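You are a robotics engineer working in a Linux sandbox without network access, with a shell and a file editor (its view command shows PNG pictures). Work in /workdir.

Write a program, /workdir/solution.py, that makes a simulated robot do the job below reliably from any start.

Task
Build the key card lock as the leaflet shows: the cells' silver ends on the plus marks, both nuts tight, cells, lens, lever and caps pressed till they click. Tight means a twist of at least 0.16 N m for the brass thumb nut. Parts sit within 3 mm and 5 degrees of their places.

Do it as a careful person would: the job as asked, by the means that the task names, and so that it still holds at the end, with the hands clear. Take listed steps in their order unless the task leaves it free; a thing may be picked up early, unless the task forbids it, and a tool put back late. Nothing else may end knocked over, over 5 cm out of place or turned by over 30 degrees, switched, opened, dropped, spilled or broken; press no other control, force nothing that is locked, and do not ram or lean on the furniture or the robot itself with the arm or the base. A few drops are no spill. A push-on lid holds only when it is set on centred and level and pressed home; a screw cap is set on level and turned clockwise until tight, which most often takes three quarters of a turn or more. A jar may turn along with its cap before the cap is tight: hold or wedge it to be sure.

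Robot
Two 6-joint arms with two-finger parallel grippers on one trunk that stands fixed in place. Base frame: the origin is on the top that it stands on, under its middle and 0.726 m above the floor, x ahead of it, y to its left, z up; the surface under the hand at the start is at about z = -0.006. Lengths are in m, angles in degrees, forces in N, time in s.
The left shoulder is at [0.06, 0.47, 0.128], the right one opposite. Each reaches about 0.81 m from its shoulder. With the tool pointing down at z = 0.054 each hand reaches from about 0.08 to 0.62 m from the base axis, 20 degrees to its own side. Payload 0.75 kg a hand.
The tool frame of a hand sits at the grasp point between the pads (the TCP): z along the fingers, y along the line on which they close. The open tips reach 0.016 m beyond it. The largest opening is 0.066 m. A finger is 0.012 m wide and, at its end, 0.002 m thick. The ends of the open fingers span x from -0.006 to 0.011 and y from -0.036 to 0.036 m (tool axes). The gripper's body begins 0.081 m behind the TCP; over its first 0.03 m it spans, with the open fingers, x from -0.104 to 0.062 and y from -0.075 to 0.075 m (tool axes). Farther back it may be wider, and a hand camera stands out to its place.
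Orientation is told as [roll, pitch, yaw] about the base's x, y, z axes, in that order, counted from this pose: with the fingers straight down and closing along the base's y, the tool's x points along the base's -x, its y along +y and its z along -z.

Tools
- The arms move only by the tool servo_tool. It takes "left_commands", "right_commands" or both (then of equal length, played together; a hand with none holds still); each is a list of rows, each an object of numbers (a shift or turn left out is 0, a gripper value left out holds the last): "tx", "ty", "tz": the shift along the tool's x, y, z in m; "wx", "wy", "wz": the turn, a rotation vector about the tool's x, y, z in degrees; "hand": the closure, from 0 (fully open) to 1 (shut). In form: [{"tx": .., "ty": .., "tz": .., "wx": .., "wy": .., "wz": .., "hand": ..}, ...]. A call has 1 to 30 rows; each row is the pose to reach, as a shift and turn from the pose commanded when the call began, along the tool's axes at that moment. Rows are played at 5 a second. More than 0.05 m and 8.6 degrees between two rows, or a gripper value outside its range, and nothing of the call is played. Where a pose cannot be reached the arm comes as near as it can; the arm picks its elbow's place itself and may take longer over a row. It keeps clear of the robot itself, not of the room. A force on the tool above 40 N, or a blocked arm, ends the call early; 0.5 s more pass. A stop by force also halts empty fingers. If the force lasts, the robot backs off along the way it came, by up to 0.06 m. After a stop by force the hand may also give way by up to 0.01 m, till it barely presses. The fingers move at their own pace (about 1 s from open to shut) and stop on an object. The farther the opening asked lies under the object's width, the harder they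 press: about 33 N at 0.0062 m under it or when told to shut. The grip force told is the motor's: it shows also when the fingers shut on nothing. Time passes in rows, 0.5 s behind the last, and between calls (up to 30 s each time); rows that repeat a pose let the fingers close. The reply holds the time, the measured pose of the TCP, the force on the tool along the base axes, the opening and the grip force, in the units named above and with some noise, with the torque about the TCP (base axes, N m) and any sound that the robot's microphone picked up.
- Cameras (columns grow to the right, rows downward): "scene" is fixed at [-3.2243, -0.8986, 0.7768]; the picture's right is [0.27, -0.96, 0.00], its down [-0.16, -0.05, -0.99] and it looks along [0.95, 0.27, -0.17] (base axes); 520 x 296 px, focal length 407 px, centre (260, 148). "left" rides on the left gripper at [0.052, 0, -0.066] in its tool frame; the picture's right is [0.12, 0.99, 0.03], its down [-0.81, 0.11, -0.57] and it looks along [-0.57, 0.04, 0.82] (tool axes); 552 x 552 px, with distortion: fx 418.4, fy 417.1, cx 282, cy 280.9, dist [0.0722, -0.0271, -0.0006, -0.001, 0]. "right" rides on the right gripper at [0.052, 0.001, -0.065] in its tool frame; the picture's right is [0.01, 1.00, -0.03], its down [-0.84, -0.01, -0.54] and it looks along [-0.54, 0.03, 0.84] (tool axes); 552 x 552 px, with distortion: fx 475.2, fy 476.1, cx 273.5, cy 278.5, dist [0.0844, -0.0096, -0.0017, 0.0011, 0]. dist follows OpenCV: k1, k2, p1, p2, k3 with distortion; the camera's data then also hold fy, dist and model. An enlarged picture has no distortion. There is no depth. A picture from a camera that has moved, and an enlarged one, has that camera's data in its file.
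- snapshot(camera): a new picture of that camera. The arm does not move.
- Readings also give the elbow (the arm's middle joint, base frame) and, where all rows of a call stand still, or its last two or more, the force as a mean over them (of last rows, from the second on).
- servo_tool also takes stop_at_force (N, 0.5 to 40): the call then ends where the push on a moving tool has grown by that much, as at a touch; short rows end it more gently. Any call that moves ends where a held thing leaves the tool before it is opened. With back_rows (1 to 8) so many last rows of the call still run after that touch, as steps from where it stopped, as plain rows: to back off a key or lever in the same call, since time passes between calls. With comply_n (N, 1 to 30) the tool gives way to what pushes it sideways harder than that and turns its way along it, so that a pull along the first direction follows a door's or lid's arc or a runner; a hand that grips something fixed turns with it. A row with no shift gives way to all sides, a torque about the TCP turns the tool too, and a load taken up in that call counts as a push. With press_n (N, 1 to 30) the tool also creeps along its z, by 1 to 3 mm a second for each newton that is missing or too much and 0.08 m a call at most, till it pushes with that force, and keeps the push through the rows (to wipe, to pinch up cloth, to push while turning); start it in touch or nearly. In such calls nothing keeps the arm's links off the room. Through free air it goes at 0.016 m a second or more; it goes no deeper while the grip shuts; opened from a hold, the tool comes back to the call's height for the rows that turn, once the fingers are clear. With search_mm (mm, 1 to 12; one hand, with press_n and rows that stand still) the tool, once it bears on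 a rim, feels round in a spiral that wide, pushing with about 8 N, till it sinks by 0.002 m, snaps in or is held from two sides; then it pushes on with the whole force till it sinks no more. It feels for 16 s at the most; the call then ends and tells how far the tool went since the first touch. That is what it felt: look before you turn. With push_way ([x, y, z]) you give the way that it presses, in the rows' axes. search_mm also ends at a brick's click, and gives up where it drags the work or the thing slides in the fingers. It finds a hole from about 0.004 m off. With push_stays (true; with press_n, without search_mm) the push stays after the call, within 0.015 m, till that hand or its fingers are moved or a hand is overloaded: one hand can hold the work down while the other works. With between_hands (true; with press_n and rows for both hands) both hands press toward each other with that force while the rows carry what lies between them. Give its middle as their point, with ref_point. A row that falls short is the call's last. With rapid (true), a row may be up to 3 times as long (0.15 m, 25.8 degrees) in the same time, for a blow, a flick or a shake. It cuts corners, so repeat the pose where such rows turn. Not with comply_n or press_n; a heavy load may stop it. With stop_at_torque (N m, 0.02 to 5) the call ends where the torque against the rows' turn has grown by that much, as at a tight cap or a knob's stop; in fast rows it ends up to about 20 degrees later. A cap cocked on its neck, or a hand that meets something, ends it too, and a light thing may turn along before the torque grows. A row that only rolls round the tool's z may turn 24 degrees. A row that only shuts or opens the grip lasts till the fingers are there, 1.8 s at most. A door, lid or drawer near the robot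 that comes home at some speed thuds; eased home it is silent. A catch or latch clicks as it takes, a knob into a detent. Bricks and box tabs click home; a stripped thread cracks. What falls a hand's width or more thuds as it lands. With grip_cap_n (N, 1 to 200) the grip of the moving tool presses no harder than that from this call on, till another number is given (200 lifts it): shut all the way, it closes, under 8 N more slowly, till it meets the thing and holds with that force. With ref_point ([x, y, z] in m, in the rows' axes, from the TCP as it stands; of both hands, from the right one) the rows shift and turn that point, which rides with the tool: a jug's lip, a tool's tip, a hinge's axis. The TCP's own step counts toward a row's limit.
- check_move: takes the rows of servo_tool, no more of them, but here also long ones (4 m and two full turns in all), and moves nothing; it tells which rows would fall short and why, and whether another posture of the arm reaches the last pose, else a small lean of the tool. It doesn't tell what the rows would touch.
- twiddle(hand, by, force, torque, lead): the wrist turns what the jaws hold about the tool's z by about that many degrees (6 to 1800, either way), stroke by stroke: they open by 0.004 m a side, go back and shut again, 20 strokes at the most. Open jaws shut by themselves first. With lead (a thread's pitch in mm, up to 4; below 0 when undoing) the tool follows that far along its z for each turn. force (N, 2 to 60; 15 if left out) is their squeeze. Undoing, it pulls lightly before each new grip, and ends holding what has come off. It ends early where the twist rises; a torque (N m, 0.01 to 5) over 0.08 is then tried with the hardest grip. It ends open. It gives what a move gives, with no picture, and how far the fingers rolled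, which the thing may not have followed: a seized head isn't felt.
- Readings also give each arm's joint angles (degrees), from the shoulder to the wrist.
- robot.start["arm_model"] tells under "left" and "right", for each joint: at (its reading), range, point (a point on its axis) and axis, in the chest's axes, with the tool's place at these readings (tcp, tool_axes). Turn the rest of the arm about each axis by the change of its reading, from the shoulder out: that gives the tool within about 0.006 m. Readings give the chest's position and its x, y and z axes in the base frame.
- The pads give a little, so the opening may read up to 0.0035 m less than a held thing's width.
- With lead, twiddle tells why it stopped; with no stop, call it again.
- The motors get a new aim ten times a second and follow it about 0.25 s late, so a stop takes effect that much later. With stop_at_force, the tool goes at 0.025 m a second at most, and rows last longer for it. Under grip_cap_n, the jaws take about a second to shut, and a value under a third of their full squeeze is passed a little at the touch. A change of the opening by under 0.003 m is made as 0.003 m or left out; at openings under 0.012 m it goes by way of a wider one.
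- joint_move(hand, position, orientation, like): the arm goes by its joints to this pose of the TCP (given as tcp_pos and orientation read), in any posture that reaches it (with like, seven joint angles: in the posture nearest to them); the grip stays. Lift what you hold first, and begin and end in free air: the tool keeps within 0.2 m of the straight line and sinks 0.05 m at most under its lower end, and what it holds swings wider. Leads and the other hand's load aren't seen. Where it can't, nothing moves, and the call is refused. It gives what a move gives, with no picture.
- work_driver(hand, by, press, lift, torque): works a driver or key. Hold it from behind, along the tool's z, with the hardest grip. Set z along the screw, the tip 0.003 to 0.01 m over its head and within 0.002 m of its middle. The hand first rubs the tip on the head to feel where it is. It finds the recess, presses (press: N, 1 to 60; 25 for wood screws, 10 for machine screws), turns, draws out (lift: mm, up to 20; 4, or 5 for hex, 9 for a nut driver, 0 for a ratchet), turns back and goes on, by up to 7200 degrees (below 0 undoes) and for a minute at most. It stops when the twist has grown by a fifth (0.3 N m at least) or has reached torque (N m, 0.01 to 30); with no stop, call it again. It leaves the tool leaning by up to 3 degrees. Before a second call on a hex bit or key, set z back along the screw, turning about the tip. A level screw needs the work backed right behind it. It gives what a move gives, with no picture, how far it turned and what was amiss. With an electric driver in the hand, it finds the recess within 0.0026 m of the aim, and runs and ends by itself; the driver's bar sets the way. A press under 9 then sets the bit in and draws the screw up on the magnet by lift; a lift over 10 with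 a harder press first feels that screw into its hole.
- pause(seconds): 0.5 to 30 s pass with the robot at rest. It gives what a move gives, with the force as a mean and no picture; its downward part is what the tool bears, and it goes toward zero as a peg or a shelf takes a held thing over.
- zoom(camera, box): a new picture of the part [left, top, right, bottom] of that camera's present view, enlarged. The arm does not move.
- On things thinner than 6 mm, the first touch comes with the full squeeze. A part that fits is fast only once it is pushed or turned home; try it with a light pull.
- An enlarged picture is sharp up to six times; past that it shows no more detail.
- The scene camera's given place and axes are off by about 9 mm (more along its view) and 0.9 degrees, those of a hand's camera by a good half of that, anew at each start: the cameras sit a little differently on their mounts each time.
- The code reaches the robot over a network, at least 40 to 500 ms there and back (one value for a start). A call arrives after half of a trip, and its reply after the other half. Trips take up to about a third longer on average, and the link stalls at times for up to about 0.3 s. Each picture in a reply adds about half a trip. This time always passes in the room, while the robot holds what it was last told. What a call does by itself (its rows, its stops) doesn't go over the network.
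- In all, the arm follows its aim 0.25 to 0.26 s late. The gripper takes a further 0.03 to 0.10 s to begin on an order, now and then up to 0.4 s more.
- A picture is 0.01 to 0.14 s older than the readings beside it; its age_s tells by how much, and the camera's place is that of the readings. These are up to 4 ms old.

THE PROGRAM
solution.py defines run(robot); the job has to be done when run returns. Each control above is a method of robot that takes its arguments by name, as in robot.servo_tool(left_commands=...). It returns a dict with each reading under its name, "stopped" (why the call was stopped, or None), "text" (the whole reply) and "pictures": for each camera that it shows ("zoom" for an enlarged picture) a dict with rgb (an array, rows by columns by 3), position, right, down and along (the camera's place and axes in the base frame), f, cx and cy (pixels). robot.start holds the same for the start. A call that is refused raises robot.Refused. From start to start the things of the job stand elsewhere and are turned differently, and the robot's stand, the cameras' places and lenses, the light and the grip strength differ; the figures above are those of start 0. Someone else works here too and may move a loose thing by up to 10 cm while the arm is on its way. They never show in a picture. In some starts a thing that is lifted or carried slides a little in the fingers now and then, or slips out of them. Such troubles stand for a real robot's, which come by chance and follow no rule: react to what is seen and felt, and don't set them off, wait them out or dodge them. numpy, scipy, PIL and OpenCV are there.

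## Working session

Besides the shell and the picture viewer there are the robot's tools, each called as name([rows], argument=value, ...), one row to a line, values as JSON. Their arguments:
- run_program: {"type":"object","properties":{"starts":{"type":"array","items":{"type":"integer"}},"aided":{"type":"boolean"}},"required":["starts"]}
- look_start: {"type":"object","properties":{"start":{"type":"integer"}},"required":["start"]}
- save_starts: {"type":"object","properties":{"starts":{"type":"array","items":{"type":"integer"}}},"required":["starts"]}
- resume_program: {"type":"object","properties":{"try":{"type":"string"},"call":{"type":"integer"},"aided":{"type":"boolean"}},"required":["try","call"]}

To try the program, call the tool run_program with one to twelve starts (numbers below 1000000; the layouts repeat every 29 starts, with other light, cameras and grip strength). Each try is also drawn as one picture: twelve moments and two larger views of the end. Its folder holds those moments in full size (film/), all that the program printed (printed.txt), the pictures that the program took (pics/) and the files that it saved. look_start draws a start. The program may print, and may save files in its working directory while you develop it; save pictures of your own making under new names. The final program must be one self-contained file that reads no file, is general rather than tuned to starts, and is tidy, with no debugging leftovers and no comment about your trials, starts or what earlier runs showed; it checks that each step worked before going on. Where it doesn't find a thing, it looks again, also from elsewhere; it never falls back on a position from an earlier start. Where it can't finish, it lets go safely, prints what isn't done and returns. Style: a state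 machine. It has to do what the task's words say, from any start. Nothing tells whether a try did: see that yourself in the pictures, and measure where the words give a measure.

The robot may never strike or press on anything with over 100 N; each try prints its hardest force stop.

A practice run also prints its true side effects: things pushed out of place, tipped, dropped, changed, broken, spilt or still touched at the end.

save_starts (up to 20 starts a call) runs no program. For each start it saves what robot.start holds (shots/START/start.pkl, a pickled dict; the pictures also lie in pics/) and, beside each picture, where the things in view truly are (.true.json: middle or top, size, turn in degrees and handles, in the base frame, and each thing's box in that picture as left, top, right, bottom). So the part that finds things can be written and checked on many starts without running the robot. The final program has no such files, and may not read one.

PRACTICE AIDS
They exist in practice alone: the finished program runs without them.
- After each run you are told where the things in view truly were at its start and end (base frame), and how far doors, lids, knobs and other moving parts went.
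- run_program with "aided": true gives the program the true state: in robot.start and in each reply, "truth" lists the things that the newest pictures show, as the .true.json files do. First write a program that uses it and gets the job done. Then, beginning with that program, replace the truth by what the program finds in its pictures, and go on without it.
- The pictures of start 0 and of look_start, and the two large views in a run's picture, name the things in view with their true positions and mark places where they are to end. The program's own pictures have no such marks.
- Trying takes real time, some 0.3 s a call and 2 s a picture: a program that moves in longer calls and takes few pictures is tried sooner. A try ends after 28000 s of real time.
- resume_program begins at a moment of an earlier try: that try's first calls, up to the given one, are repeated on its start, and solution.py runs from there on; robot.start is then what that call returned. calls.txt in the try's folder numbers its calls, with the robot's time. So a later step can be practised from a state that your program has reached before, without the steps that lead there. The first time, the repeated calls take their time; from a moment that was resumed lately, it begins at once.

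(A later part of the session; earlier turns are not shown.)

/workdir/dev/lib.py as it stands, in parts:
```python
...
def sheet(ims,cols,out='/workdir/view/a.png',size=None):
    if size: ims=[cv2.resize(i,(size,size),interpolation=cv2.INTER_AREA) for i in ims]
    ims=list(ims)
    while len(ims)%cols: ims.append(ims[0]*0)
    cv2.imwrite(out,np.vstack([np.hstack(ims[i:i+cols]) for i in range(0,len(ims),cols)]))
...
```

run_program(starts=[104,105])

```text
start 104: the program ran to its end; ended at 1233 s after 750 calls; force stops 0; side effects: none; picture: runs/029_start104/film.png
truly, at the start (base frame, m): circuit board middle [0.404, 0.275, 0.001], turned 50.0 degrees; reader coil middle [0.66, -0.301, -0.001], turned 138.0 degrees; lock motor middle [0.189, 0.452, 0.003], turned 37.0 degrees; lever hub middle [0.295, -0.334, 0.003], turned 163.0 degrees; spring ring middle [0.184, 0.182, -0.001], turned 56.0 degrees; square spindle middle [0.505, -0.253, 0.024], turned -7.0 degrees; lock cover middle [0.424, -0.013, 0.011], turned -80.0 degrees; orange lock cell middle [0.376, -0.335, 0.001], turned -1.0 degrees; orange lock cell middle [0.337, 0.293, 0.001], turned -71.0 degrees; orange lock cell middle [0.48, 0.175, 0.001], turned -81.0 degrees; orange lock cell middle [0.139, 0.265, 0.001], turned -85.0 degrees; brass thumb nut middle [0.097, 0.106, 0.001], turned 162.0 degrees; brass thumb nut middle [0.414, -0.27, 0.001], turned 59.0 degrees; reader lens middle [0.448, 0.33, 0.0], turned 157.0 degrees; keyhole cap middle [0.587, -0.212, 0.0], turned 168.0 degrees; door lever middle [0.414, -0.532, 0.005], turned -119.0 degrees
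truly, at the end (base frame, m): lock cover middle [0.308, -0.024, 0.04], turned -83.0 degrees; brass thumb nut middle [0.29, 0.132, 0.059], turned -176.0 degrees; brass thumb nut middle [0.327, -0.181, 0.059], turned -25.0 degrees; reader lens middle [0.308, -0.023, 0.059], turned 170.0 degrees; keyhole cap middle [0.322, -0.142, 0.058], turned -155.0 degrees; door lever middle [0.269, -0.109, 0.071], turned -83.0 degrees; lever cap middle [0.318, -0.104, 0.091], turned 21.0 degrees; carton of spare cells middle [0.422, 0.548, 0.023], turned -67.0 degrees; wooden spindle holder middle [0.505, -0.253, 0.005], turned -83.0 degrees; carton of blank cards middle [0.632, -0.491, 0.026], turned -59.0 degrees
The lock is built.

start 105: the program ran to its end; ended at 663 s after 301 calls; force stops 0; side effects: none; picture: runs/029_start105/film.png
truly, at the start (base frame, m): circuit board middle [0.451, 0.264, 0.007], turned -156.0 degrees; reader coil middle [0.237, -0.397, 0.005], turned -154.0 degrees; lock motor middle [0.507, 0.369, 0.009], turned -59.0 degrees; lever hub middle [0.13, 0.291, 0.008], turned -168.0 degrees; spring ring middle [0.199, -0.034, 0.005], turned -113.0 degrees; lock cover middle [0.373, -0.018, 0.016], turned -84.0 degrees; orange lock cell middle [0.067, 0.229, 0.006], turned 161.0 degrees; orange lock cell middle [0.098, 0.063, 0.006], turned 171.0 degrees; orange lock cell middle [0.155, -0.384, 0.006], turned -179.0 degrees; brass thumb nut middle [0.286, 0.243, 0.007], turned -30.0 degrees; reader lens middle [0.279, 0.331, 0.006], turned -10.0 degrees; door lever middle [0.408, -0.31, 0.018], turned -170.0 degrees; lever cap middle [0.231, 0.159, 0.006], turned 77.0 degrees; card lock leaflet middle [0.566,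 -0.02, 0.143], turned -92.0 degrees; wooden spindle holder middle [0.222, -0.325, 0.01], turned -131.0 degrees
truly, at the end (base frame, m): circuit board middle [0.451, 0.264, 0.007], turned -156.0 degrees; reader coil middle [0.237, -0.397, 0.005], turned -154.0 degrees; lock motor middle [0.507, 0.369, 0.009], turned -59.0 degrees; lever hub middle [0.13, 0.291, 0.008], turned -168.0 degrees; spring ring middle [0.199, -0.034, 0.005], turned -113.0 degrees; square spindle middle [0.222, -0.325, 0.029], turned -23.0 degrees; lock cover middle [0.373, -0.018, 0.016], turned -84.0 degrees; orange lock cell middle [0.299, 0.008, 0.04], turned -89.0 degrees; orange lock cell middle [0.297, 0.064, 0.04], turned -89.0 degrees; orange lock cell middle [0.155, -0.384, 0.006], turned -179.0 degrees; orange lock cell middle [0.267, 0.063, 0.04], turned -88.0 degrees; brass thumb nut middle [0.286, 0.243, 0.007], turned -30.0 degrees; brass thumb nut middle [0.354, -0.447, 0.007], turned 110.0 degrees; reader lens middle [0.279, 0.331, 0.006], turned -10.0 degrees; keyhole cap middle [0.346, -0.343, 0.006], turned 15.0 degrees; door lever middle [0.408, -0.31, 0.018], turned -170.0 degrees
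inspect: the cell needs another grip
inspect: the cell needs another grip
inspect: the cell needs another grip
inspect: the cell needs another grip
inspect: the cell needs another grip
inspect: the cell needs another grip
inspect: the cell needs another grip
inspect: the cell needs another grip
inspect: the cell needs another grip
inspect: the cell needs another grip
inspect: the cell needs another grip
inspect: the cell needs another grip
inspect: the cell needs another grip
inspect: the cell needs another grip
Not fitted: cell, hub, motor, board, spring ring, coil, key cylinder, spindle, cover, nut, nut, lever, keyhole cap, lens, lever cap.
```

```bash
cd /workdir; ls runs/029_start105/ runs/029_start105/pics | tail -30; tail -50 runs/029_start105/calls.txt | cut -c1-220; cat dev/mosaic.py; cat dev/lib.py
```

```text
300_left.json
300_left.png
302_left.json
302_left.png
304_left.json
304_left.png
308_right.json
308_right.png
311_right.json
311_right.png
315_right.json
315_right.png
318_right.json
318_right.png
322_right.json
322_right.png
325_right.json
325_right.png
328_right.json
328_right.png
332_right.json
332_right.png
335_right.json
335_right.png
339_right.json
339_right.png
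342_right.json
342_right.png
345_right.json
345_right.png
252 468.0 s joint_move
253 468.3 s snapshot
254 471.2 s joint_move
255 471.6 s snapshot
256 475.4 s joint_move
257 475.7 s snapshot
258 478.4 s joint_move
259 478.7 s snapshot
260 482.2 s joint_move
261 482.6 s snapshot
262 489.6 s joint_move
263 489.9 s snapshot
264 501.9 s joint_move
265 503.6 s joint_move
266 504.0 s snapshot
267 508.2 s servo_tool
268 517.2 s joint_move
269 517.5 s snapshot
270 521.9 s servo_tool
271 530.6 s joint_move
272 531.0 s snapshot
273 536.1 s servo_tool
274 545.3 s joint_move
275 545.7 s snapshot
276 550.1 s servo_tool
277 558.9 s joint_move
278 559.2 s snapshot
279 564.5 s servo_tool
280 574.0 s joint_move
281 574.4 s snapshot
282 578.7 s servo_tool
283 587.2 s joint_move
284 587.5 s snapshot
285 592.3 s servo_tool
286 601.6 s joint_move
287 601.9 s snapshot
288 606.1 s servo_tool
289 614.6 s joint_move
290 614.9 s snapshot
291 619.7 s servo_tool
292 628.3 s joint_move
293 628.6 s snapshot
294 632.8 s servo_tool
295 641.8 s joint_move
296 642.1 s snapshot
297 647.2 s servo_tool
298 656.5 s joint_move
299 656.8 s snapshot
300 661.1 s servo_tool
301 663.1 s joint_move
from lib import *
def mosaic(V,sc,label,cell=4):
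    x,y=np.arange(900,-250,-cell),np.arange(900,-900,-cell)
    P=np.stack(np.meshgrid(x,y,[sc.table],indexing='ij'),-1).reshape(-1,3); C=np.zeros((len(P),3)); W=np.zeros(len(P))+1e-30
    for v in V:
        s=v.sees(P); u,w=v.project(apply(inv(v.camera),P[s])).T; d=P[s]-v.camera[:3,3]; k=(np.abs(d[:,2])/norm(d,axis=1))**8
        C[s]+=v.rgb[w.astype(int),u.astype(int)][:,::-1]*k[:,None]; W[s]+=k
    im=np.ascontiguousarray((255*(C/W[:,None]/255)**.8).reshape(len(x),len(y),3).astype(np.uint8))
    for g in (600,700,800): im[(900-g)//cell,::4]=(0,0,255)
    for g in (-700,-600,600,700,800): im[::4,(900-g)//cell]=(0,0,255)
    for S,T in sc.solids()[2:]:
        c=apply(T,S.corners); cv2.polylines(im,[cv2.convexHull(((900-c[:,1::-1])/cell).astype(np.int32))],True,(0,255,0),1)
    cv2.putText(im,label,(3,14),0,.5,(0,255,255),1); return im
if __name__=='__main__':
    ims=[]
    for a in sys.argv[1:]:
        n0=min(k for k in (int(os.path.basename(f)[:-4]) for f in glob.glob(rundir(a)+'/st/*.pkl')) if k>0); job=jobat(a,n0)
        ims.append(mosaic((v for n,_,v in views(a,job,lambda n:n<=n0)),job.scene,a))
    sheet(ims,3)
import glob,sys,pickle,time,json,os
def note(*a): pass
for _f in sorted(glob.glob('/workdir/src/*.py')):
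    exec(compile(open(_f).read(),_f,'exec'))
np.set_printoptions(precision=2,suppress=True,linewidth=200)
def campose(p):
    u,_,v=np.linalg.svd(np.array([p['right'],p['down'],p['along']]).T); return pose(u@v,np.array(p['position'])*1e3)
def draw(v,items,zoom=1,label='',crop=None):
    im=cv2.resize(v.rgb[...,::-1],None,fx=zoom,fy=zoom,interpolation=cv2.INTER_CUBIC)
    for it,col in zip(items,itertools.cycle([(0,255,0),(255,0,255),(0,255,255),(255,255,0)])):
        _,P=v.edges(*it)
        for u,w in (v.project(apply(it[1],P))+.5)*zoom: im[int(w),int(u)]=col
    if crop is not None:
        u,w,r=crop; im=cv2.getRectSubPix(im,(int(2*r*zoom),)*2,(float(round(u*zoom))+.5,float(round(w*zoom))+.5))
    im=np.ascontiguousarray(im[::-1,::-1]); cv2.putText(im,label,(3,14),0,.5,(0,255,255),1)
    return im
def sheet(ims,cols,out='/workdir/view/a.png',size=None):
    if size: ims=[cv2.resize(i,(size,size),interpolation=cv2.INTER_AREA) for i in ims]
    ims=list(ims)
    while len(ims)%cols: ims.append(ims[0]*0)
    cv2.imwrite(out,np.vstack([np.hstack(ims[i:i+cols]) for i in range(0,len(ims),cols)]))
def bundle(build,par,obs,fixed=(),radii=(8,6,4,3,3),psig=1.5,verbose=True):
    """obs: list of dict(v=View,T=pose,sigma=,prior=). Refines par in place."""
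    names=[n for n in par if n not in fixed]; p0=dict(par)
    for radius in radii:
        S=build(par); Ss=[]
        for n in names:
            for e in (1e-4,-1e-4):
                s=build({**par,n:par[n]+e})
                if len(s.points)==len(S.points): break
            Ss.append((s,e))
        D=[]
        for o in obs:
            v=o['v'] if 'v' in o else View(o['pic']); T=o['T']
            if 'mask' in o: v.blocked=o['mask']
            idx,P=v.edges(S,T)
            if len(idx)<12: continue
            px,nn=v.normals(T,P,S.tangents[idx]); wh,st=v.peaks(px,nn,radius); J=v.jacobian(T,P,nn); eye=inv(T)[:3,3]
            K=np.array([np.sum((s.outline(eye)[idx]-P)/e*J[:,:3],1) for s,e in Ss]).T
            D.append([o,wh,st,J,K,np.zeros(6)])
        dp=np.zeros(len(names))
        for width in np.geomspace(radius/2,max(radius/6,.7),6):
            H=np.eye(len(names))/psig**2; g=-np.array([par[n]-p0[n] for n in names])/psig**2; keep=[]
            for d in D:
                o,wh,st,J,K,m=d
                vote=st*np.exp(-.5*((wh-(J@m+K@dp)[:,None])/width)**2); tot=vote.sum(1); tg=(vote*wh).sum(1)/(tot+1e-9); w=tot/(tot+.3)/(1+width)**2
                o['score']=vote.max(1).mean()
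                W=np.diag(o['sigma']**-2.); A=np.linalg.inv((J.T*w)@J+W); B=(J.T*w)@K; a=J.T@(w*tg)-W@twist_of(inv(o.get('prior',o['T']))@o['T'])
                H+=(K.T*w)@K-B.T@A@B; g+=K.T@(w*tg)-B.T@A@a; keep.append((A,B,a))
            dp=np.linalg.solve(H,g)
            for d,(A,B,a) in zip(D,keep): d[5]=A@(a-B@dp)
        for d in D: d[0]['T']=d[0]['T']@step(d[5])
        for n,x in zip(names,dp): par[n]+=x
    sd=dict(zip(names,np.sqrt(np.diag(np.linalg.inv(H)))))
    if verbose: print('score %.3f'%np.mean([o.get('score',0) for o in obs]),', '.join(f"{n}={par[n]:.2f}"+('?' if sd.get(n,0)>.15 else '') for n in par))
class _R: pass
def loadrun(d):
    log,vals,start=pickle.load(open(f'{d}/log.pkl','rb')); r=_R(); r.start=start
    A={h:Arm(r,h) for h in('left','right')}; cal=Calibration(list(A.values()),pose(rot(Z*vals[37]),vals[34:37])); cal.values=vals; cal.use(vals)
    def view(e,margin=5):
        v=View({**e['pic'],'rgb':cv2.imdecode(e['pic']['rgb'],1)}); v.q,v.gap=e['q'],e['gap']; v.limbs=A[e['h']].upper_arm(v.q); A[e['h']].register(v,margin); return v
    return log,A,cal,view
def overlay(v,sc,zoom=1,label='',crop=None):
    items=[]
    for S,T in sc.solids():
        if not len(S.points):
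            s=Shape(4)
            for f,lo,hi in S.boxes: s.join(Shape(4).box(lo[0],hi[0],lo[1],hi[1],lo[2],hi[2]),inv(f))
            for f,r,b,z0,z1 in S.tubes: s.tube(r,z0,z1,at=inv(f))
            S=s
        items.append((S,inv(v.camera)@T))
    return draw(v,items,zoom,label,crop)
def scene13(d,scan=True):
    log,A,cal,view=loadrun(d); sc=Scene(cal.lock,cal.scale,[0]*4)
    V=[view(e) for e in log if e['tag']=='survey']; Lf=[view(e) for e in log if e['tag']=='leaflet']; Ov=[view(e) for e in log if e['tag']=='over']
    ok=sc.find_leaflet(Lf+Ov+V),any(sc.find_cover(v,cal.lock@shift(y=140),130) for v in Ov+Lf)
    sc.find_cartons(V)
    for v in V*scan: sc.scan(v)
    return sc,V,A,log
def stream(p):
    with open(p,'rb') as f:
        while True:
            try: yield pickle.load(f)
            except Exception: return
def rundir(a): r,s=a.split('_'); return f'/workdir/runs/{int(r):03d}_start{s}'
def jobat(a,n=10**6):
    import harness
    d=rundir(a); m=max(k for k in (int(os.path.basename(f)[:-4]) for f in glob.glob(d+'/st/*.pkl')) if k<=n)
    return pickle.load(open(f'{d}/st/{m}.pkl','rb'))[1]
def views(a,job,want=lambda n:True):
    for n,name,k,x in stream(rundir(a)+'/rec.pkl'):
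        if isinstance(x,str): continue
        if name!='snapshot': last=x; continue
        if not want(n): continue
        for b in job.arms: b.take(last)
        arm=job.arms[k['camera']=='right']; p=x['pictures'][arm.name]; v=View({**p,'rgb':cv2.imdecode(p['rgb'],1)}); v.q,v.gap=arm.q,arm.gap; o=job.arms[arm.side>0]; v.limbs=np.r_[arm.upper_arm(arm.q),o.upper_arm(o.q),o.balls(o.q,o.gap)]; arm.register(v); v.truth=x.get('truth')
        yield n,arm,v
def motions(a):
    job=jobat(a); aim={}
    for n,name,k,x in stream(rundir(a)+'/rec.pkl'):
        if isinstance(x,str) or name not in('servo_tool','joint_move'): continue
        h=k.get('hand') or list(k)[0][:-9]; arm=job.arms[h=='right']; q0=arm.q; arm.take(x); a0=aim.get(h)
        if name=='joint_move': aim[h]=pose(Rotation.from_euler('xyz',k['orientation'],degrees=True).as_matrix()@DOWN,np.array(k['position'])*1e3); continue
        TT=[a0]+[a0@step(np.array([r[c] for c in('tx','ty','tz','wx','wy','wz')])*spread(1e3,1e3,1,1)) for r in k[h+'_commands']]; aim[h]=TT[-1]
        yield n,arm,q0,np.array([arm.solve(T) for T in TT]),x
```

```bash
cd /workdir/dev; python -c "
from lib import *
fs=sorted(glob.glob('/workdir/runs/029_start105/pics/*.png'))[-16:]
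ims=[]
for f in fs[:8]:
    im=np.ascontiguousarray(cv2.imread(f)[::-1,::-1]); cv2.putText(im,os.path.basename(f),(3,24),0,.8,(0,255,255),2); ims.append(im)
sheet(ims,4,size=380)
"; sed -n 205,252p ../runs/029_start105/calls.txt | tr '\n' ';'
```

```text
205 355.1 s joint_move;206 355.4 s snapshot;207 359.7 s joint_move;208 360.1 s snapshot;209 365.4 s joint_move;210 365.7 s snapshot;211 369.0 s joint_move;212 371.0 s joint_move;213 371.4 s snapshot;214 373.1 s joint_move;215 374.5 s joint_move;216 375.8 s joint_move;217 377.9 s joint_move;218 379.2 s joint_move;219 379.6 s snapshot;220 382.8 s joint_move;221 383.1 s snapshot;222 385.9 s joint_move;223 386.3 s snapshot;224 388.8 s joint_move;225 389.1 s snapshot;226 393.5 s joint_move;227 393.8 s snapshot;228 398.4 s joint_move;229 398.8 s snapshot;230 401.4 s joint_move;231 401.8 s snapshot;232 406.1 s joint_move;233 406.5 s snapshot;234 419.9 s joint_move;235 420.2 s snapshot;236 424.5 s servo_tool;237 426.9 s joint_move;238 427.2 s snapshot;239 441.2 s joint_move;240 441.7 s snapshot;241 446.0 s servo_tool;242 448.0 s joint_move;243 450.0 s joint_move;244 451.9 s joint_move;245 452.2 s snapshot;246 455.4 s joint_move;247 455.7 s snapshot;248 460.4 s joint_move;249 460.8 s snapshot;250 463.5 s joint_move;251 463.8 s snapshot;252 468.0 s joint_move;
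```

View /workdir/view/a.png

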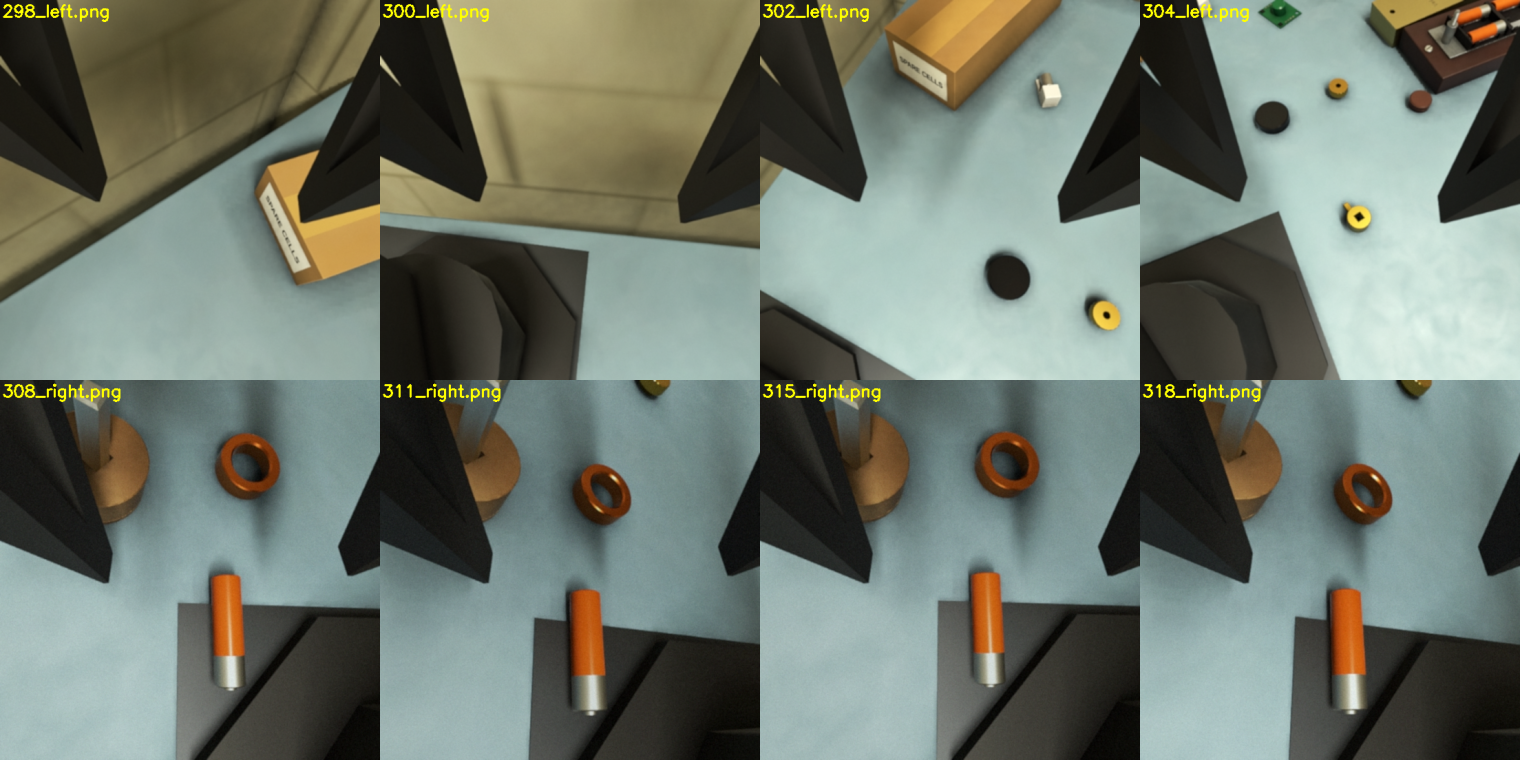

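```bash
cd /workdir; cat src/10_geometry.py src/20_shape.py src/30_view.py
```

```text
# ---------------------------------------------------------------- geometry

DEG, TURN = np.pi / 180, 2 * np.pi
X, Y, Z = np.eye(3)
norm = np.linalg.norm
first, price = operator.itemgetter(0), operator.attrgetter("cost")


def unit(v):
    return v / np.maximum(norm(v, axis=-1, keepdims=True), 1e-12)


def wrap(angle, period=TURN):
    return (angle + period / 2) % period - period / 2


def rot(vector):
    return cv2.Rodrigues(np.asarray(vector, float))[0]


def rotvec(R):
    return Rotation.from_matrix(R[:3, :3]).as_rotvec()


def pose(R=None, p=(0, 0, 0)):
    T = np.eye(4)
    if R is not None:
        T[:3, :3] = R
    T[:3, 3] = p
    return T


def shift(x=0.0, y=0.0, z=0.0):
    return pose(p=(x, y, z))


def turn(vector, about=(0, 0, 0)):
    R = rot(vector)
    return pose(R, about - R @ np.asarray(about, float))


def inv(T):
    return pose(T[:3, :3].T, -T[:3, :3].T @ T[:3, 3])


def apply(T, points):
    return np.asarray(points, float) @ T[:3, :3].T + T[:3, 3]


def step(twist):
    """The pose given by a shift and a rotation vector."""
    return pose(rot(twist[3:]), twist[:3])


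def twist_of(T):
    return np.r_[T[:3, 3], rotvec(T)]


def adjoint(T):
    """Carries a small shift and turn from the frame T into the frame that T is given in."""
    R = T[:3, :3]
    return np.block([[R, np.cross(T[:3, 3], R.T).T], [0 * R, R]])


def yaw_of(T):
    return np.arctan2(T[1, 0], T[0, 0])


def tilt_of(T):
    return np.arccos(np.clip(T[2, 2], -1, 1))


def spread(xy, z, tilt, yaw):
    """Standard deviations of a pose, given in mm and degrees."""
    return np.array([xy, xy, z, tilt * DEG, tilt * DEG, yaw * DEG])


def leeway(T, frame, sigma):
    """The covariance of the pose T in its own frame, from deviations given in another frame."""
    carry = adjoint(inv(T) @ frame)
    return carry @ np.diag(np.square(sigma)) @ carry.T


def attitudes(count):
    """Rotations spread evenly over all there are, and those that lay an axis upright."""
    s = np.arange(count) + 0.5
    a, b, small, large = TURN * s / 2 ** 0.5, TURN * s / 1.533751, np.sqrt(s / count), np.sqrt(1 - s / count)
    even = Rotation.from_quat(np.c_[small * np.sin(a), small * np.cos(a), large * np.sin(b), large * np.cos(b)])
    return [*even.as_matrix(), *(rot(Z * yaw * DEG) @ rot(face * np.pi / 2)
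                                 for yaw in range(0, 360, 10) for face in (0 * X, X, -X, Y, -Y, 2 * X))]


def lattice(centre, reach, pitch):
    """The points of a grid that reaches so far from the centre along each axis."""
    return centre + np.stack(np.meshgrid(*(np.arange(-r, r + 0.1, pitch) for r in reach)), -1).reshape(-1, 3)


def level(T):
    """The frame with the base's axes at the place of T."""
    return shift(*T[:3, 3])


# ---------------------------------------------------------------- shapes

ALONG_X = pose(rot(Y * np.pi / 2))
ALONG_Y = pose(rot(-X * np.pi / 2))


class Shape:
    """A thing's edges, and the boxes and tubes that hide them."""

    def __init__(self, pitch=1.5):
        self.pitch = pitch
        self.points = np.zeros((0, 3))
        self.tangents = np.zeros((0, 3))
        self.radii = np.zeros(0)
        self.boxes = []
        self.tubes = []

    def _add(self, points, tangents, radius=0.0):
        self.points = np.vstack([self.points, points])
        self.tangents = np.vstack([self.tangents, np.broadcast_to(tangents, points.shape)])
        self.radii = np.r_[self.radii, np.broadcast_to(radius, len(points))]
        return self

    def line(self, a, b, radius=0.0):
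        """A straight edge; with a radius, one outline of the cylinder round it."""
        a, b = np.array(a, float), np.array(b, float)
        count = max(1, int(norm(b - a) / self.pitch + 0.37))
        return self._add(a + np.outer((np.arange(count) + 0.5) / count, b - a), unit(b - a), radius)

    def rect(self, x0, x1, y0, y1, z):
        corners = [(x0, y0, z), (x1, y0, z), (x1, y1, z), (x0, y1, z)]
        for k in range(4):
            self.line(corners[k - 1], corners[k])
        return self

    def circle(self, radius, z, at=np.eye(4), gap=0.0):
        count = max(8, int(2 * np.pi * radius / self.pitch))
        a = (np.pi - gap) * (2 * (np.arange(count) + 0.5) / count - 1)
        points = np.c_[radius * np.cos(a), radius * np.sin(a), np.full(count, z)]
        return self._add(apply(at, points), np.c_[-np.sin(a), np.cos(a), 0 * a] @ at[:3, :3].T)

    def box(self, x0, x1, y0, y1, z0, z1, edges="tsb"):
        """A solid box with its top, side and bottom edges."""
        self.boxes.append((np.eye(4), np.array([x0, y0, z0]), np.array([x1, y1, z1])))
        if "t" in edges:
            self.rect(x0, x1, y0, y1, z1)
        if "b" in edges:
            self.rect(x0, x1, y0, y1, z0)
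        if "s" in edges:
            for x, y in itertools.product((x0, x1), (y0, y1)):
                self.line((x, y, z0), (x, y, z1))
        return self

    def tube(self, radius, z0, z1, bore=0.0, at=np.eye(4), edges="tsb", gap=0.0):
        """A solid or bored cylinder with its top, side and bottom edges."""
        self.tubes.append((inv(at), radius, bore, z0, z1))
        if "t" in edges:
            self.circle(radius, z1, at, gap)
        if "b" in edges:
            self.circle(radius, z0, at, gap)
        if "s" in edges:
            for side in (-1, 1):
                self.line(apply(at, (0, 0, z0)), apply(at, (0, 0, z1)), side * radius)
        return self

    def join(self, other, T=np.eye(4), edges=True):
        back = inv(T)
        self.boxes += [(frame @ back, *rest) for frame, *rest in other.boxes]
        self.tubes += [(frame @ back, *rest) for frame, *rest in other.tubes]
        if edges:
            self._add(apply(T, other.points), other.tangents @ T[:3, :3].T, other.radii)
        return self

    def scaled(self, k):
        other = Shape(self.pitch)._add(self.points * k, self.tangents, self.radii * k)
        other.boxes, other.tubes = ([(pose(frame[:3, :3], frame[:3, 3] * k), *(size * k for size in sizes))
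                                     for frame, *sizes in solids] for solids in (self.boxes, self.tubes))
        return other

    def outline(self, eye):
        """The edge points as they lie when seen from the eye."""
        toward = eye - self.points
        toward -= self.tangents * np.sum(toward * self.tangents, 1, keepdims=True)
        cos = np.minimum(np.abs(self.radii) / np.maximum(norm(toward, axis=1), 1e-6), 1)
        toward = unit(toward)
        return (self.points + toward * (np.abs(self.radii) * cos)[:, None]
                + np.cross(self.tangents, toward) * (self.radii * np.sqrt(1 - cos ** 2))[:, None])

    def hides(self, points, eye, grow=-0.15):
        """Which points have one of the solids between them and the eye."""
        hidden = np.zeros(len(points), bool)
        for frame, low, high in self.boxes:
            p = apply(frame, points)
            d = apply(frame, eye) - p + 1e-9
            a, b = (low - grow - p) / d, (high + grow - p) / d
            hidden |= np.maximum(np.minimum(a, b).max(1), 0) < np.minimum(np.maximum(a, b).min(1), 1)
        for frame, radius, bore, z0, z1 in self.tubes:
            p = apply(frame, points)
            d = apply(frame, eye) - p + 1e-9
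            a, b = (z0 - grow - p[:, 2]) / d[:, 2], (z1 + grow - p[:, 2]) / d[:, 2]
            t0, t1 = np.maximum(np.minimum(a, b), 0), np.minimum(np.maximum(a, b), 1)
            p, d = p[:, :2], d[:, :2]
            nearest = np.clip(-np.sum(p * d, 1) / np.sum(d * d, 1), t0, t1)
            r0, r1, least = (norm(p + d * t[:, None], axis=1) for t in (t0, t1, nearest))
            hidden |= (t0 < t1) & (least < radius + grow) & (np.maximum(r0, r1) > bore - grow)
        return hidden

    def distance(self, points):
        """How far each point is from the nearest solid."""
        least = np.full(len(points), 1e4)
        for frame, low, high in self.boxes:
            p = apply(frame, points)
            out = np.maximum(low - p, p - high)
            least = np.minimum(least, norm(np.maximum(out, 0), axis=1) + np.minimum(out.max(1), 0))
        for frame, radius, bore, z0, z1 in self.tubes:
            p = apply(frame, points)
            r = norm(p[:, :2], axis=1)
            out = np.c_[np.maximum(r - radius, bore - r) if bore else r - radius,
                        np.maximum(z0 - p[:, 2], p[:, 2] - z1)]
            least = np.minimum(least, norm(np.maximum(out, 0), axis=1) + np.minimum(out.max(1), 0))
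        return least

    def corners(self):
        """The corners of boxes round all solids."""
        spans = self.boxes + [(frame, (-r, -r, z0), (r, r, z1)) for frame, r, _, z0, z1 in self.tubes]
        return np.vstack([apply(inv(frame), list(itertools.product(*zip(low, high)))) for frame, low, high in spans])

    def bounds(self):
        return self.corners.min(0), self.corners.max(0)

    @property
    def middle(self):
        return self.points.mean(0)

    def core(self):
        """Points spread through the solids."""
        points = np.random.default_rng(0).uniform(*self.bounds, (6000, 3))
        return points[self.distance(points) < -1.5][:150]


# ---------------------------------------------------------------- pictures

@dataclass
class Fit:
    """A shape's pose in the camera's frame, how sharply the picture fixes it, and the share of edges found."""
    T: np.ndarray
    information: np.ndarray
    score: float
    count: int


class View:
    """One picture of a hand camera, and the fitting of shapes to its edges."""

    DIRECTIONS = 8

    def __init__(self, picture):
        self.rgb = np.asarray(picture["rgb"], np.uint8)
        self.height, self.width = self.rgb.shape[:2]
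        self.focal = np.array([picture["f"], picture.get("fy", picture["f"])])
        self.centre = np.array([picture["cx"], picture["cy"]]) - 0.5
        self.dist = np.array(picture.get("dist", np.zeros(5)), float)
        self.blocked = np.zeros((self.height, self.width), np.uint8)
        self.log = cv2.GaussianBlur(np.log(self.rgb.astype(np.float32) + 25), (0, 0), 0.8)
        gx, gy = (cv2.Scharr(self.log, cv2.CV_32F, *order, scale=1 / 32) for order in ((1, 0), (0, 1)))
        self.tensor = np.dstack([np.einsum("ijk,ijk->ij", a, b) for a, b in ((gx, gx), (gx, gy), (gy, gy))])
        self.faint = max(0.012, 2.0 * float(np.sqrt(np.median(self.tensor[::4, ::4, ::2].sum(2)))))
        self._responses = {}

    def project(self, points):
        x, y = (points[..., k] / np.maximum(points[..., 2], 1.0) for k in (0, 1))
        k1, k2, p1, p2, _ = self.dist
        r2 = np.minimum(x * x + y * y, 1.5)
        gain = 1 + r2 * (k1 + k2 * r2)
        return np.stack([x * gain + 2 * p1 * x * y + p2 * (r2 + 2 * x * x),
                         y * gain + 2 * p2 * x * y + p1 * (r2 + 2 * y * y)], -1) * self.focal + self.centre

    def rays(self, pixels):
        pixels = np.asarray(pixels, float)
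        rays = np.concatenate([(pixels - self.centre) / self.focal, np.ones(pixels.shape[:-1] + (1,))], -1)
        for _ in range(4):
            rays[..., :2] += (pixels - self.project(rays)) / self.focal
        return rays

    def shows(self, points, margin=4):
        """Which points, given in the camera's frame, are in the picture and not behind a finger."""
        u, v = np.moveaxis(self.project(points), -1, 0)
        inside = ((points[..., 2] > 20) & (u > margin) & (v > margin)
                  & (u < self.width - 1 - margin) & (v < self.height - 1 - margin))
        inside[inside] = self.blocked[v[inside].astype(int), u[inside].astype(int)] == 0
        return inside

    def edges(self, shape, T, screens=()):
        """The indices and places of the shape's visible edge points; screens are (shape, pose) pairs in the way."""
        eye = inv(T)[:3, 3]
        points = shape.outline(eye)
        index = np.flatnonzero(self.shows(apply(T, points)))
        index = index[~shape.hides(points[index], eye)]
        for screen, at in screens:
            back = inv(at)
            index = index[~screen.hides(apply(back @ T, points[index]), back[:3, 3], grow=1.0)]
        return index, points[index]

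    def normals(self, T, points, tangents):
        pixels = self.project(apply(T, points))
        along = unit(self.project(apply(T, points + 0.1 * tangents)) - pixels)
        return pixels, np.c_[-along[:, 1], along[:, 0]]

    def peaks(self, pixels, normals, reach):
        """Offsets and strengths of the edges that cross each normal within reach pixels."""
        offsets = np.arange(-reach - 1, reach + 1.1, 0.5 if reach < 6 else 1.0, dtype=np.float32)
        at = (pixels[:, None] + normals[:, None] * offsets[:, None]).astype(np.float32)
        xx, xy, yy = np.moveaxis(cv2.remap(self.tensor, at, None, cv2.INTER_CUBIC), -1, 0)
        nx, ny = normals[:, :1].astype(np.float32), normals[:, 1:].astype(np.float32)
        across = np.maximum(xx * nx * nx + 2 * xy * nx * ny + yy * ny * ny, 1e-12)
        aligned = np.clip(across / np.maximum(xx + yy, 1e-12), 0, 1)[:, 1:-1]
        g = np.sqrt(across)
        before, here, after = g[:, :-2], g[:, 1:-1], g[:, 2:]
        free = cv2.remap(self.blocked, at, None, cv2.INTER_NEAREST)[:, 1:-1] == 0
        peak = (here > before) & (here >= after) & (here > 0.6 * self.faint) & free
        strength = peak * aligned ** 4 * here ** 2 / (here ** 2 + (1.5 * self.faint) ** 2)
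        fine = 0.5 * (before - after) / np.minimum(before - 2 * here + after, -1e-9) * peak
        where = offsets[1:-1] + fine * (offsets[1] - offsets[0])
        best = np.argsort(-strength, 1)[:, :4]
        return np.take_along_axis(where, best, 1), np.take_along_axis(strength, best, 1)

    def jacobian(self, T, points, normals):
        """How a shift and turn of the shape in its own frame moves each edge along its normal."""
        p = apply(T, points)
        n = normals * self.focal / p[:, 2:]
        pull = np.c_[n, -np.sum(n * p[:, :2], 1) / p[:, 2]] @ T[:3, :3]
        return np.c_[pull, np.cross(points, pull)]

    def fit(self, shape, T, sigma, reach=10, screens=(), prior=None):
        """Refines the pose T. It is held to the prior pose with deviations sigma in the shape's own frame."""
        prior = T if prior is None else prior
        stiffness = np.diag(sigma ** -2.0) if sigma.ndim == 1 else np.linalg.inv(sigma)
        for radius in [r for r in (24, 16, 10, 6) if r <= reach] + [4, 3]:
            if radius > 3:
                index, points = self.edges(shape, T, screens)
            if len(index) < 12:
                return Fit(T, np.zeros((6, 6)), 0.0, 0)
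            pixels, normals = self.normals(T, points, shape.tangents[index])
            where, strength = self.peaks(pixels, normals, radius)
            J = self.jacobian(T, points, normals)
            off, move = twist_of(inv(prior) @ T), np.zeros(6)
            for width in np.geomspace(radius / 2, max(radius / 6, 0.7), 5):
                vote = strength * np.exp(-0.5 * ((where - (J @ move)[:, None]) / width) ** 2)
                total = vote.sum(1)
                target = (vote * where).sum(1) / (total + 1e-9)
                weight = total / (total + 0.3) / (1 + width) ** 2
                information = (J.T * weight) @ J
                move = np.linalg.solve(information + stiffness, J.T @ (weight * target) - stiffness @ off)
            T = T @ step(move)
        found = (strength * np.exp(-0.5 * (where - (J @ move)[:, None]) ** 2)).max(1)
        shown, expected = (np.linalg.det((normals.T * w) @ normals + 3 * np.mean(w) * np.eye(2)) for w in (found, 1))
        return Fit(T, information, float(np.sqrt(max(shown, 0) / expected)), len(index))

    def responses(self, cell):
        """Per edge direction, a coarse map of where such edges are, less what is common round about."""
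        if cell not in self._responses:
            xx, xy, yy = np.moveaxis(cv2.resize(self.tensor, None, fx=0.5, fy=0.5, interpolation=cv2.INTER_AREA), -1, 0)
            free = self.blocked[:2 * len(xx):2, :2 * xx.shape[1]:2] == 0
            maps = []
            for a in np.arange(self.DIRECTIONS) * np.pi / self.DIRECTIONS:
                c, s = float(np.cos(a)), float(np.sin(a))
                across = xx * (c * c) + xy * (2 * c * s) + yy * (s * s)
                aligned = np.square(np.square(across / (xx + yy + 1e-12)))
                response = free * np.square(aligned) * across / (across + (2 * self.faint) ** 2)
                k = cell // 2
                response = cv2.GaussianBlur(cv2.dilate(response, np.ones((k, k)))[k // 2::k, k // 2::k], (0, 0), 0.6)
                maps.append(response - 0.7 * cv2.blur(response, (9, 9)))
            self._responses[cell] = np.array(maps)
        return self._responses[cell]

    def matches(self, shape, poses, span, cell, screens=(), most=160):
        """Per pose, a map of how well the shape matches when it is slid over the picture by up to span cells."""
        maps = np.pad(self.responses(cell), ((0, 0), (span, span + 1), (span, span + 1)))
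        windows = np.lib.stride_tricks.sliding_window_view(maps, (2 * span + 1,) * 2, (1, 2))
        for T in poses:
            index, points = self.edges(shape, T, screens)
            if len(index) < 12:
                yield 0 * windows[0, 0, 0]
                continue
            some = np.linspace(0, len(index) - 1, min(most, len(index))).astype(int)
            pixels, normals = self.normals(T, points[some], shape.tangents[index[some]])
            direction = np.round(np.arctan2(normals[:, 1], normals[:, 0]) / np.pi * self.DIRECTIONS).astype(int)
            u, v = ((pixels + 0.5) // cell).astype(int).T
            yield windows[direction % self.DIRECTIONS, v, u].mean(0) * len(index) ** 0.25

    def search(self, shape, poses, reach, cell=4, keep=3, screens=(), most=160):
        """Slides the shape over the picture from each pose; returns the best (score, pose, pixel shift) triples."""
        span, found = int(reach / cell) + 1, []
        for T, score in zip(poses, self.matches(shape, poses, span, cell, screens, most)):
            rows, columns = np.nonzero((score == cv2.dilate(score, np.ones((3, 3)))) & (score != 0))
            for k in np.argsort(-score[rows, columns])[:keep]:
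                found.append((float(score[rows[k], columns[k]]), T, cell * (np.array([columns[k], rows[k]]) - span)))
        return sorted(found, key=first, reverse=True)[:keep]

    def corners(self, free, blur):
        """A map, as coarse as the mask free, of where edges of all directions lie within blur of its cells."""
        energy = self.tensor[..., :1] + self.tensor[..., 2:]
        sharp = cv2.resize(self.tensor * energy / (energy ** 2 + (3 * self.faint) ** 4), free.shape[::-1],
                           interpolation=cv2.INTER_AREA) * free[..., None]
        xx, xy, yy = np.moveaxis(cv2.GaussianBlur(sharp, (0, 0), blur), -1, 0)
        return blur * (xx + yy - np.hypot(xx - yy, 2 * xy))

    def slid(self, T, offset, anchor=(0, 0, 0), normal=Z):
        """The pose T moved in its own plane, so that the anchor point moves by offset pixels."""
        point, normal = apply(T, anchor), T[:3, :3] @ normal
        ray = self.rays(self.project(point) + offset)
        return shift(*(ray * (point @ normal) / (ray @ normal) - point)) @ T

    def swung(self, T, offset):
        """The pose T as it would be with the camera turned so that the picture moves by offset pixels."""
        return turn(np.array([-offset[1], offset[0], 0]) / self.focal[0] / 1.1) @ T

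    # From here on, poses and points are given in the base frame.

    def local(self, screens):
        return [(shape, inv(self.camera) @ T) for shape, T in screens]

    def sees(self, points, screens=(), grow=0.0):
        seen = self.shows(apply(inv(self.camera), points))
        for shape, T in screens:
            back = inv(T)
            seen[seen] = ~shape.hides(apply(back, points[seen]), apply(back, self.camera[:3, 3]), grow)
        return seen

    def pixels(self, points):
        return self.project(apply(inv(self.camera), points))

    def sample(self, image, points):
        """The values at the points of an image that covers the picture."""
        size = np.array(image.shape[1::-1])
        u, v = np.clip((self.pixels(points) + 0.5) * size / (self.width, self.height), 0, size - 1).astype(int).T
        return image[v, u]

    def colours(self, points):
        """Red over green, blue over green and brightness at the points, as logarithms."""
        r, g, b = self.sample(self.log, points).T
        return np.c_[r - g, b - g, (r + g + b) / 3]

    def agreement(self, shape, T):
        """The share of the shape's edges that the picture shows at about this pose."""
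        T = inv(self.camera) @ T
        index, points = self.edges(shape, T)
        if len(index) < 12:
            return 0.0
        where, strength = self.peaks(*self.normals(T, points, shape.tangents[index]), 3)
        return float((strength * np.exp(-0.2 * where ** 2)).max(1).mean())

    def find(self, shape, poses, reach, sigma, screens=(), cell=4, keep=3):
        """Scores and poses, best first, of a shape that lies within reach pixels of one of the poses, at their height."""
        screens, found = self.local(screens), [(0.0, poses[0])]
        for _, T, offset in self.search(shape, inv(self.camera) @ np.array(poses), reach, cell, keep, screens, 45 * cell):
            T = self.slid(T, offset, normal=(self.camera @ T)[2, :3])
            there = self.camera @ T
            fit = self.fit(shape, T, leeway(there, level(there), sigma), 16 if cell > 4 else 2200 / T[2, 3], screens)
            found.append((fit.score, self.camera @ fit.T))
        return sorted(found, key=first, reverse=True)[:keep]

    def track(self, shape, T, frame, sigma, screens=(), reach=0):
        """Refines a pose whose deviations are known in a frame, also trying places within reach pixels."""
        covariance, screens, prior = leeway(T, frame, sigma), self.local(screens), inv(self.camera) @ T
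        starts = [prior]
        if reach:
            depth = apply(prior, shape.middle)[2]
            starts += [shift(*offset / self.focal * depth) @ prior
                       for _, _, offset in self.search(shape, [prior], reach, 4, 2, screens)]
        fit = max((self.fit(shape, start, covariance, 10, screens, prior) for start in starts), key=lambda fit: fit.score)
        return fit.score, self.camera @ fit.T
```

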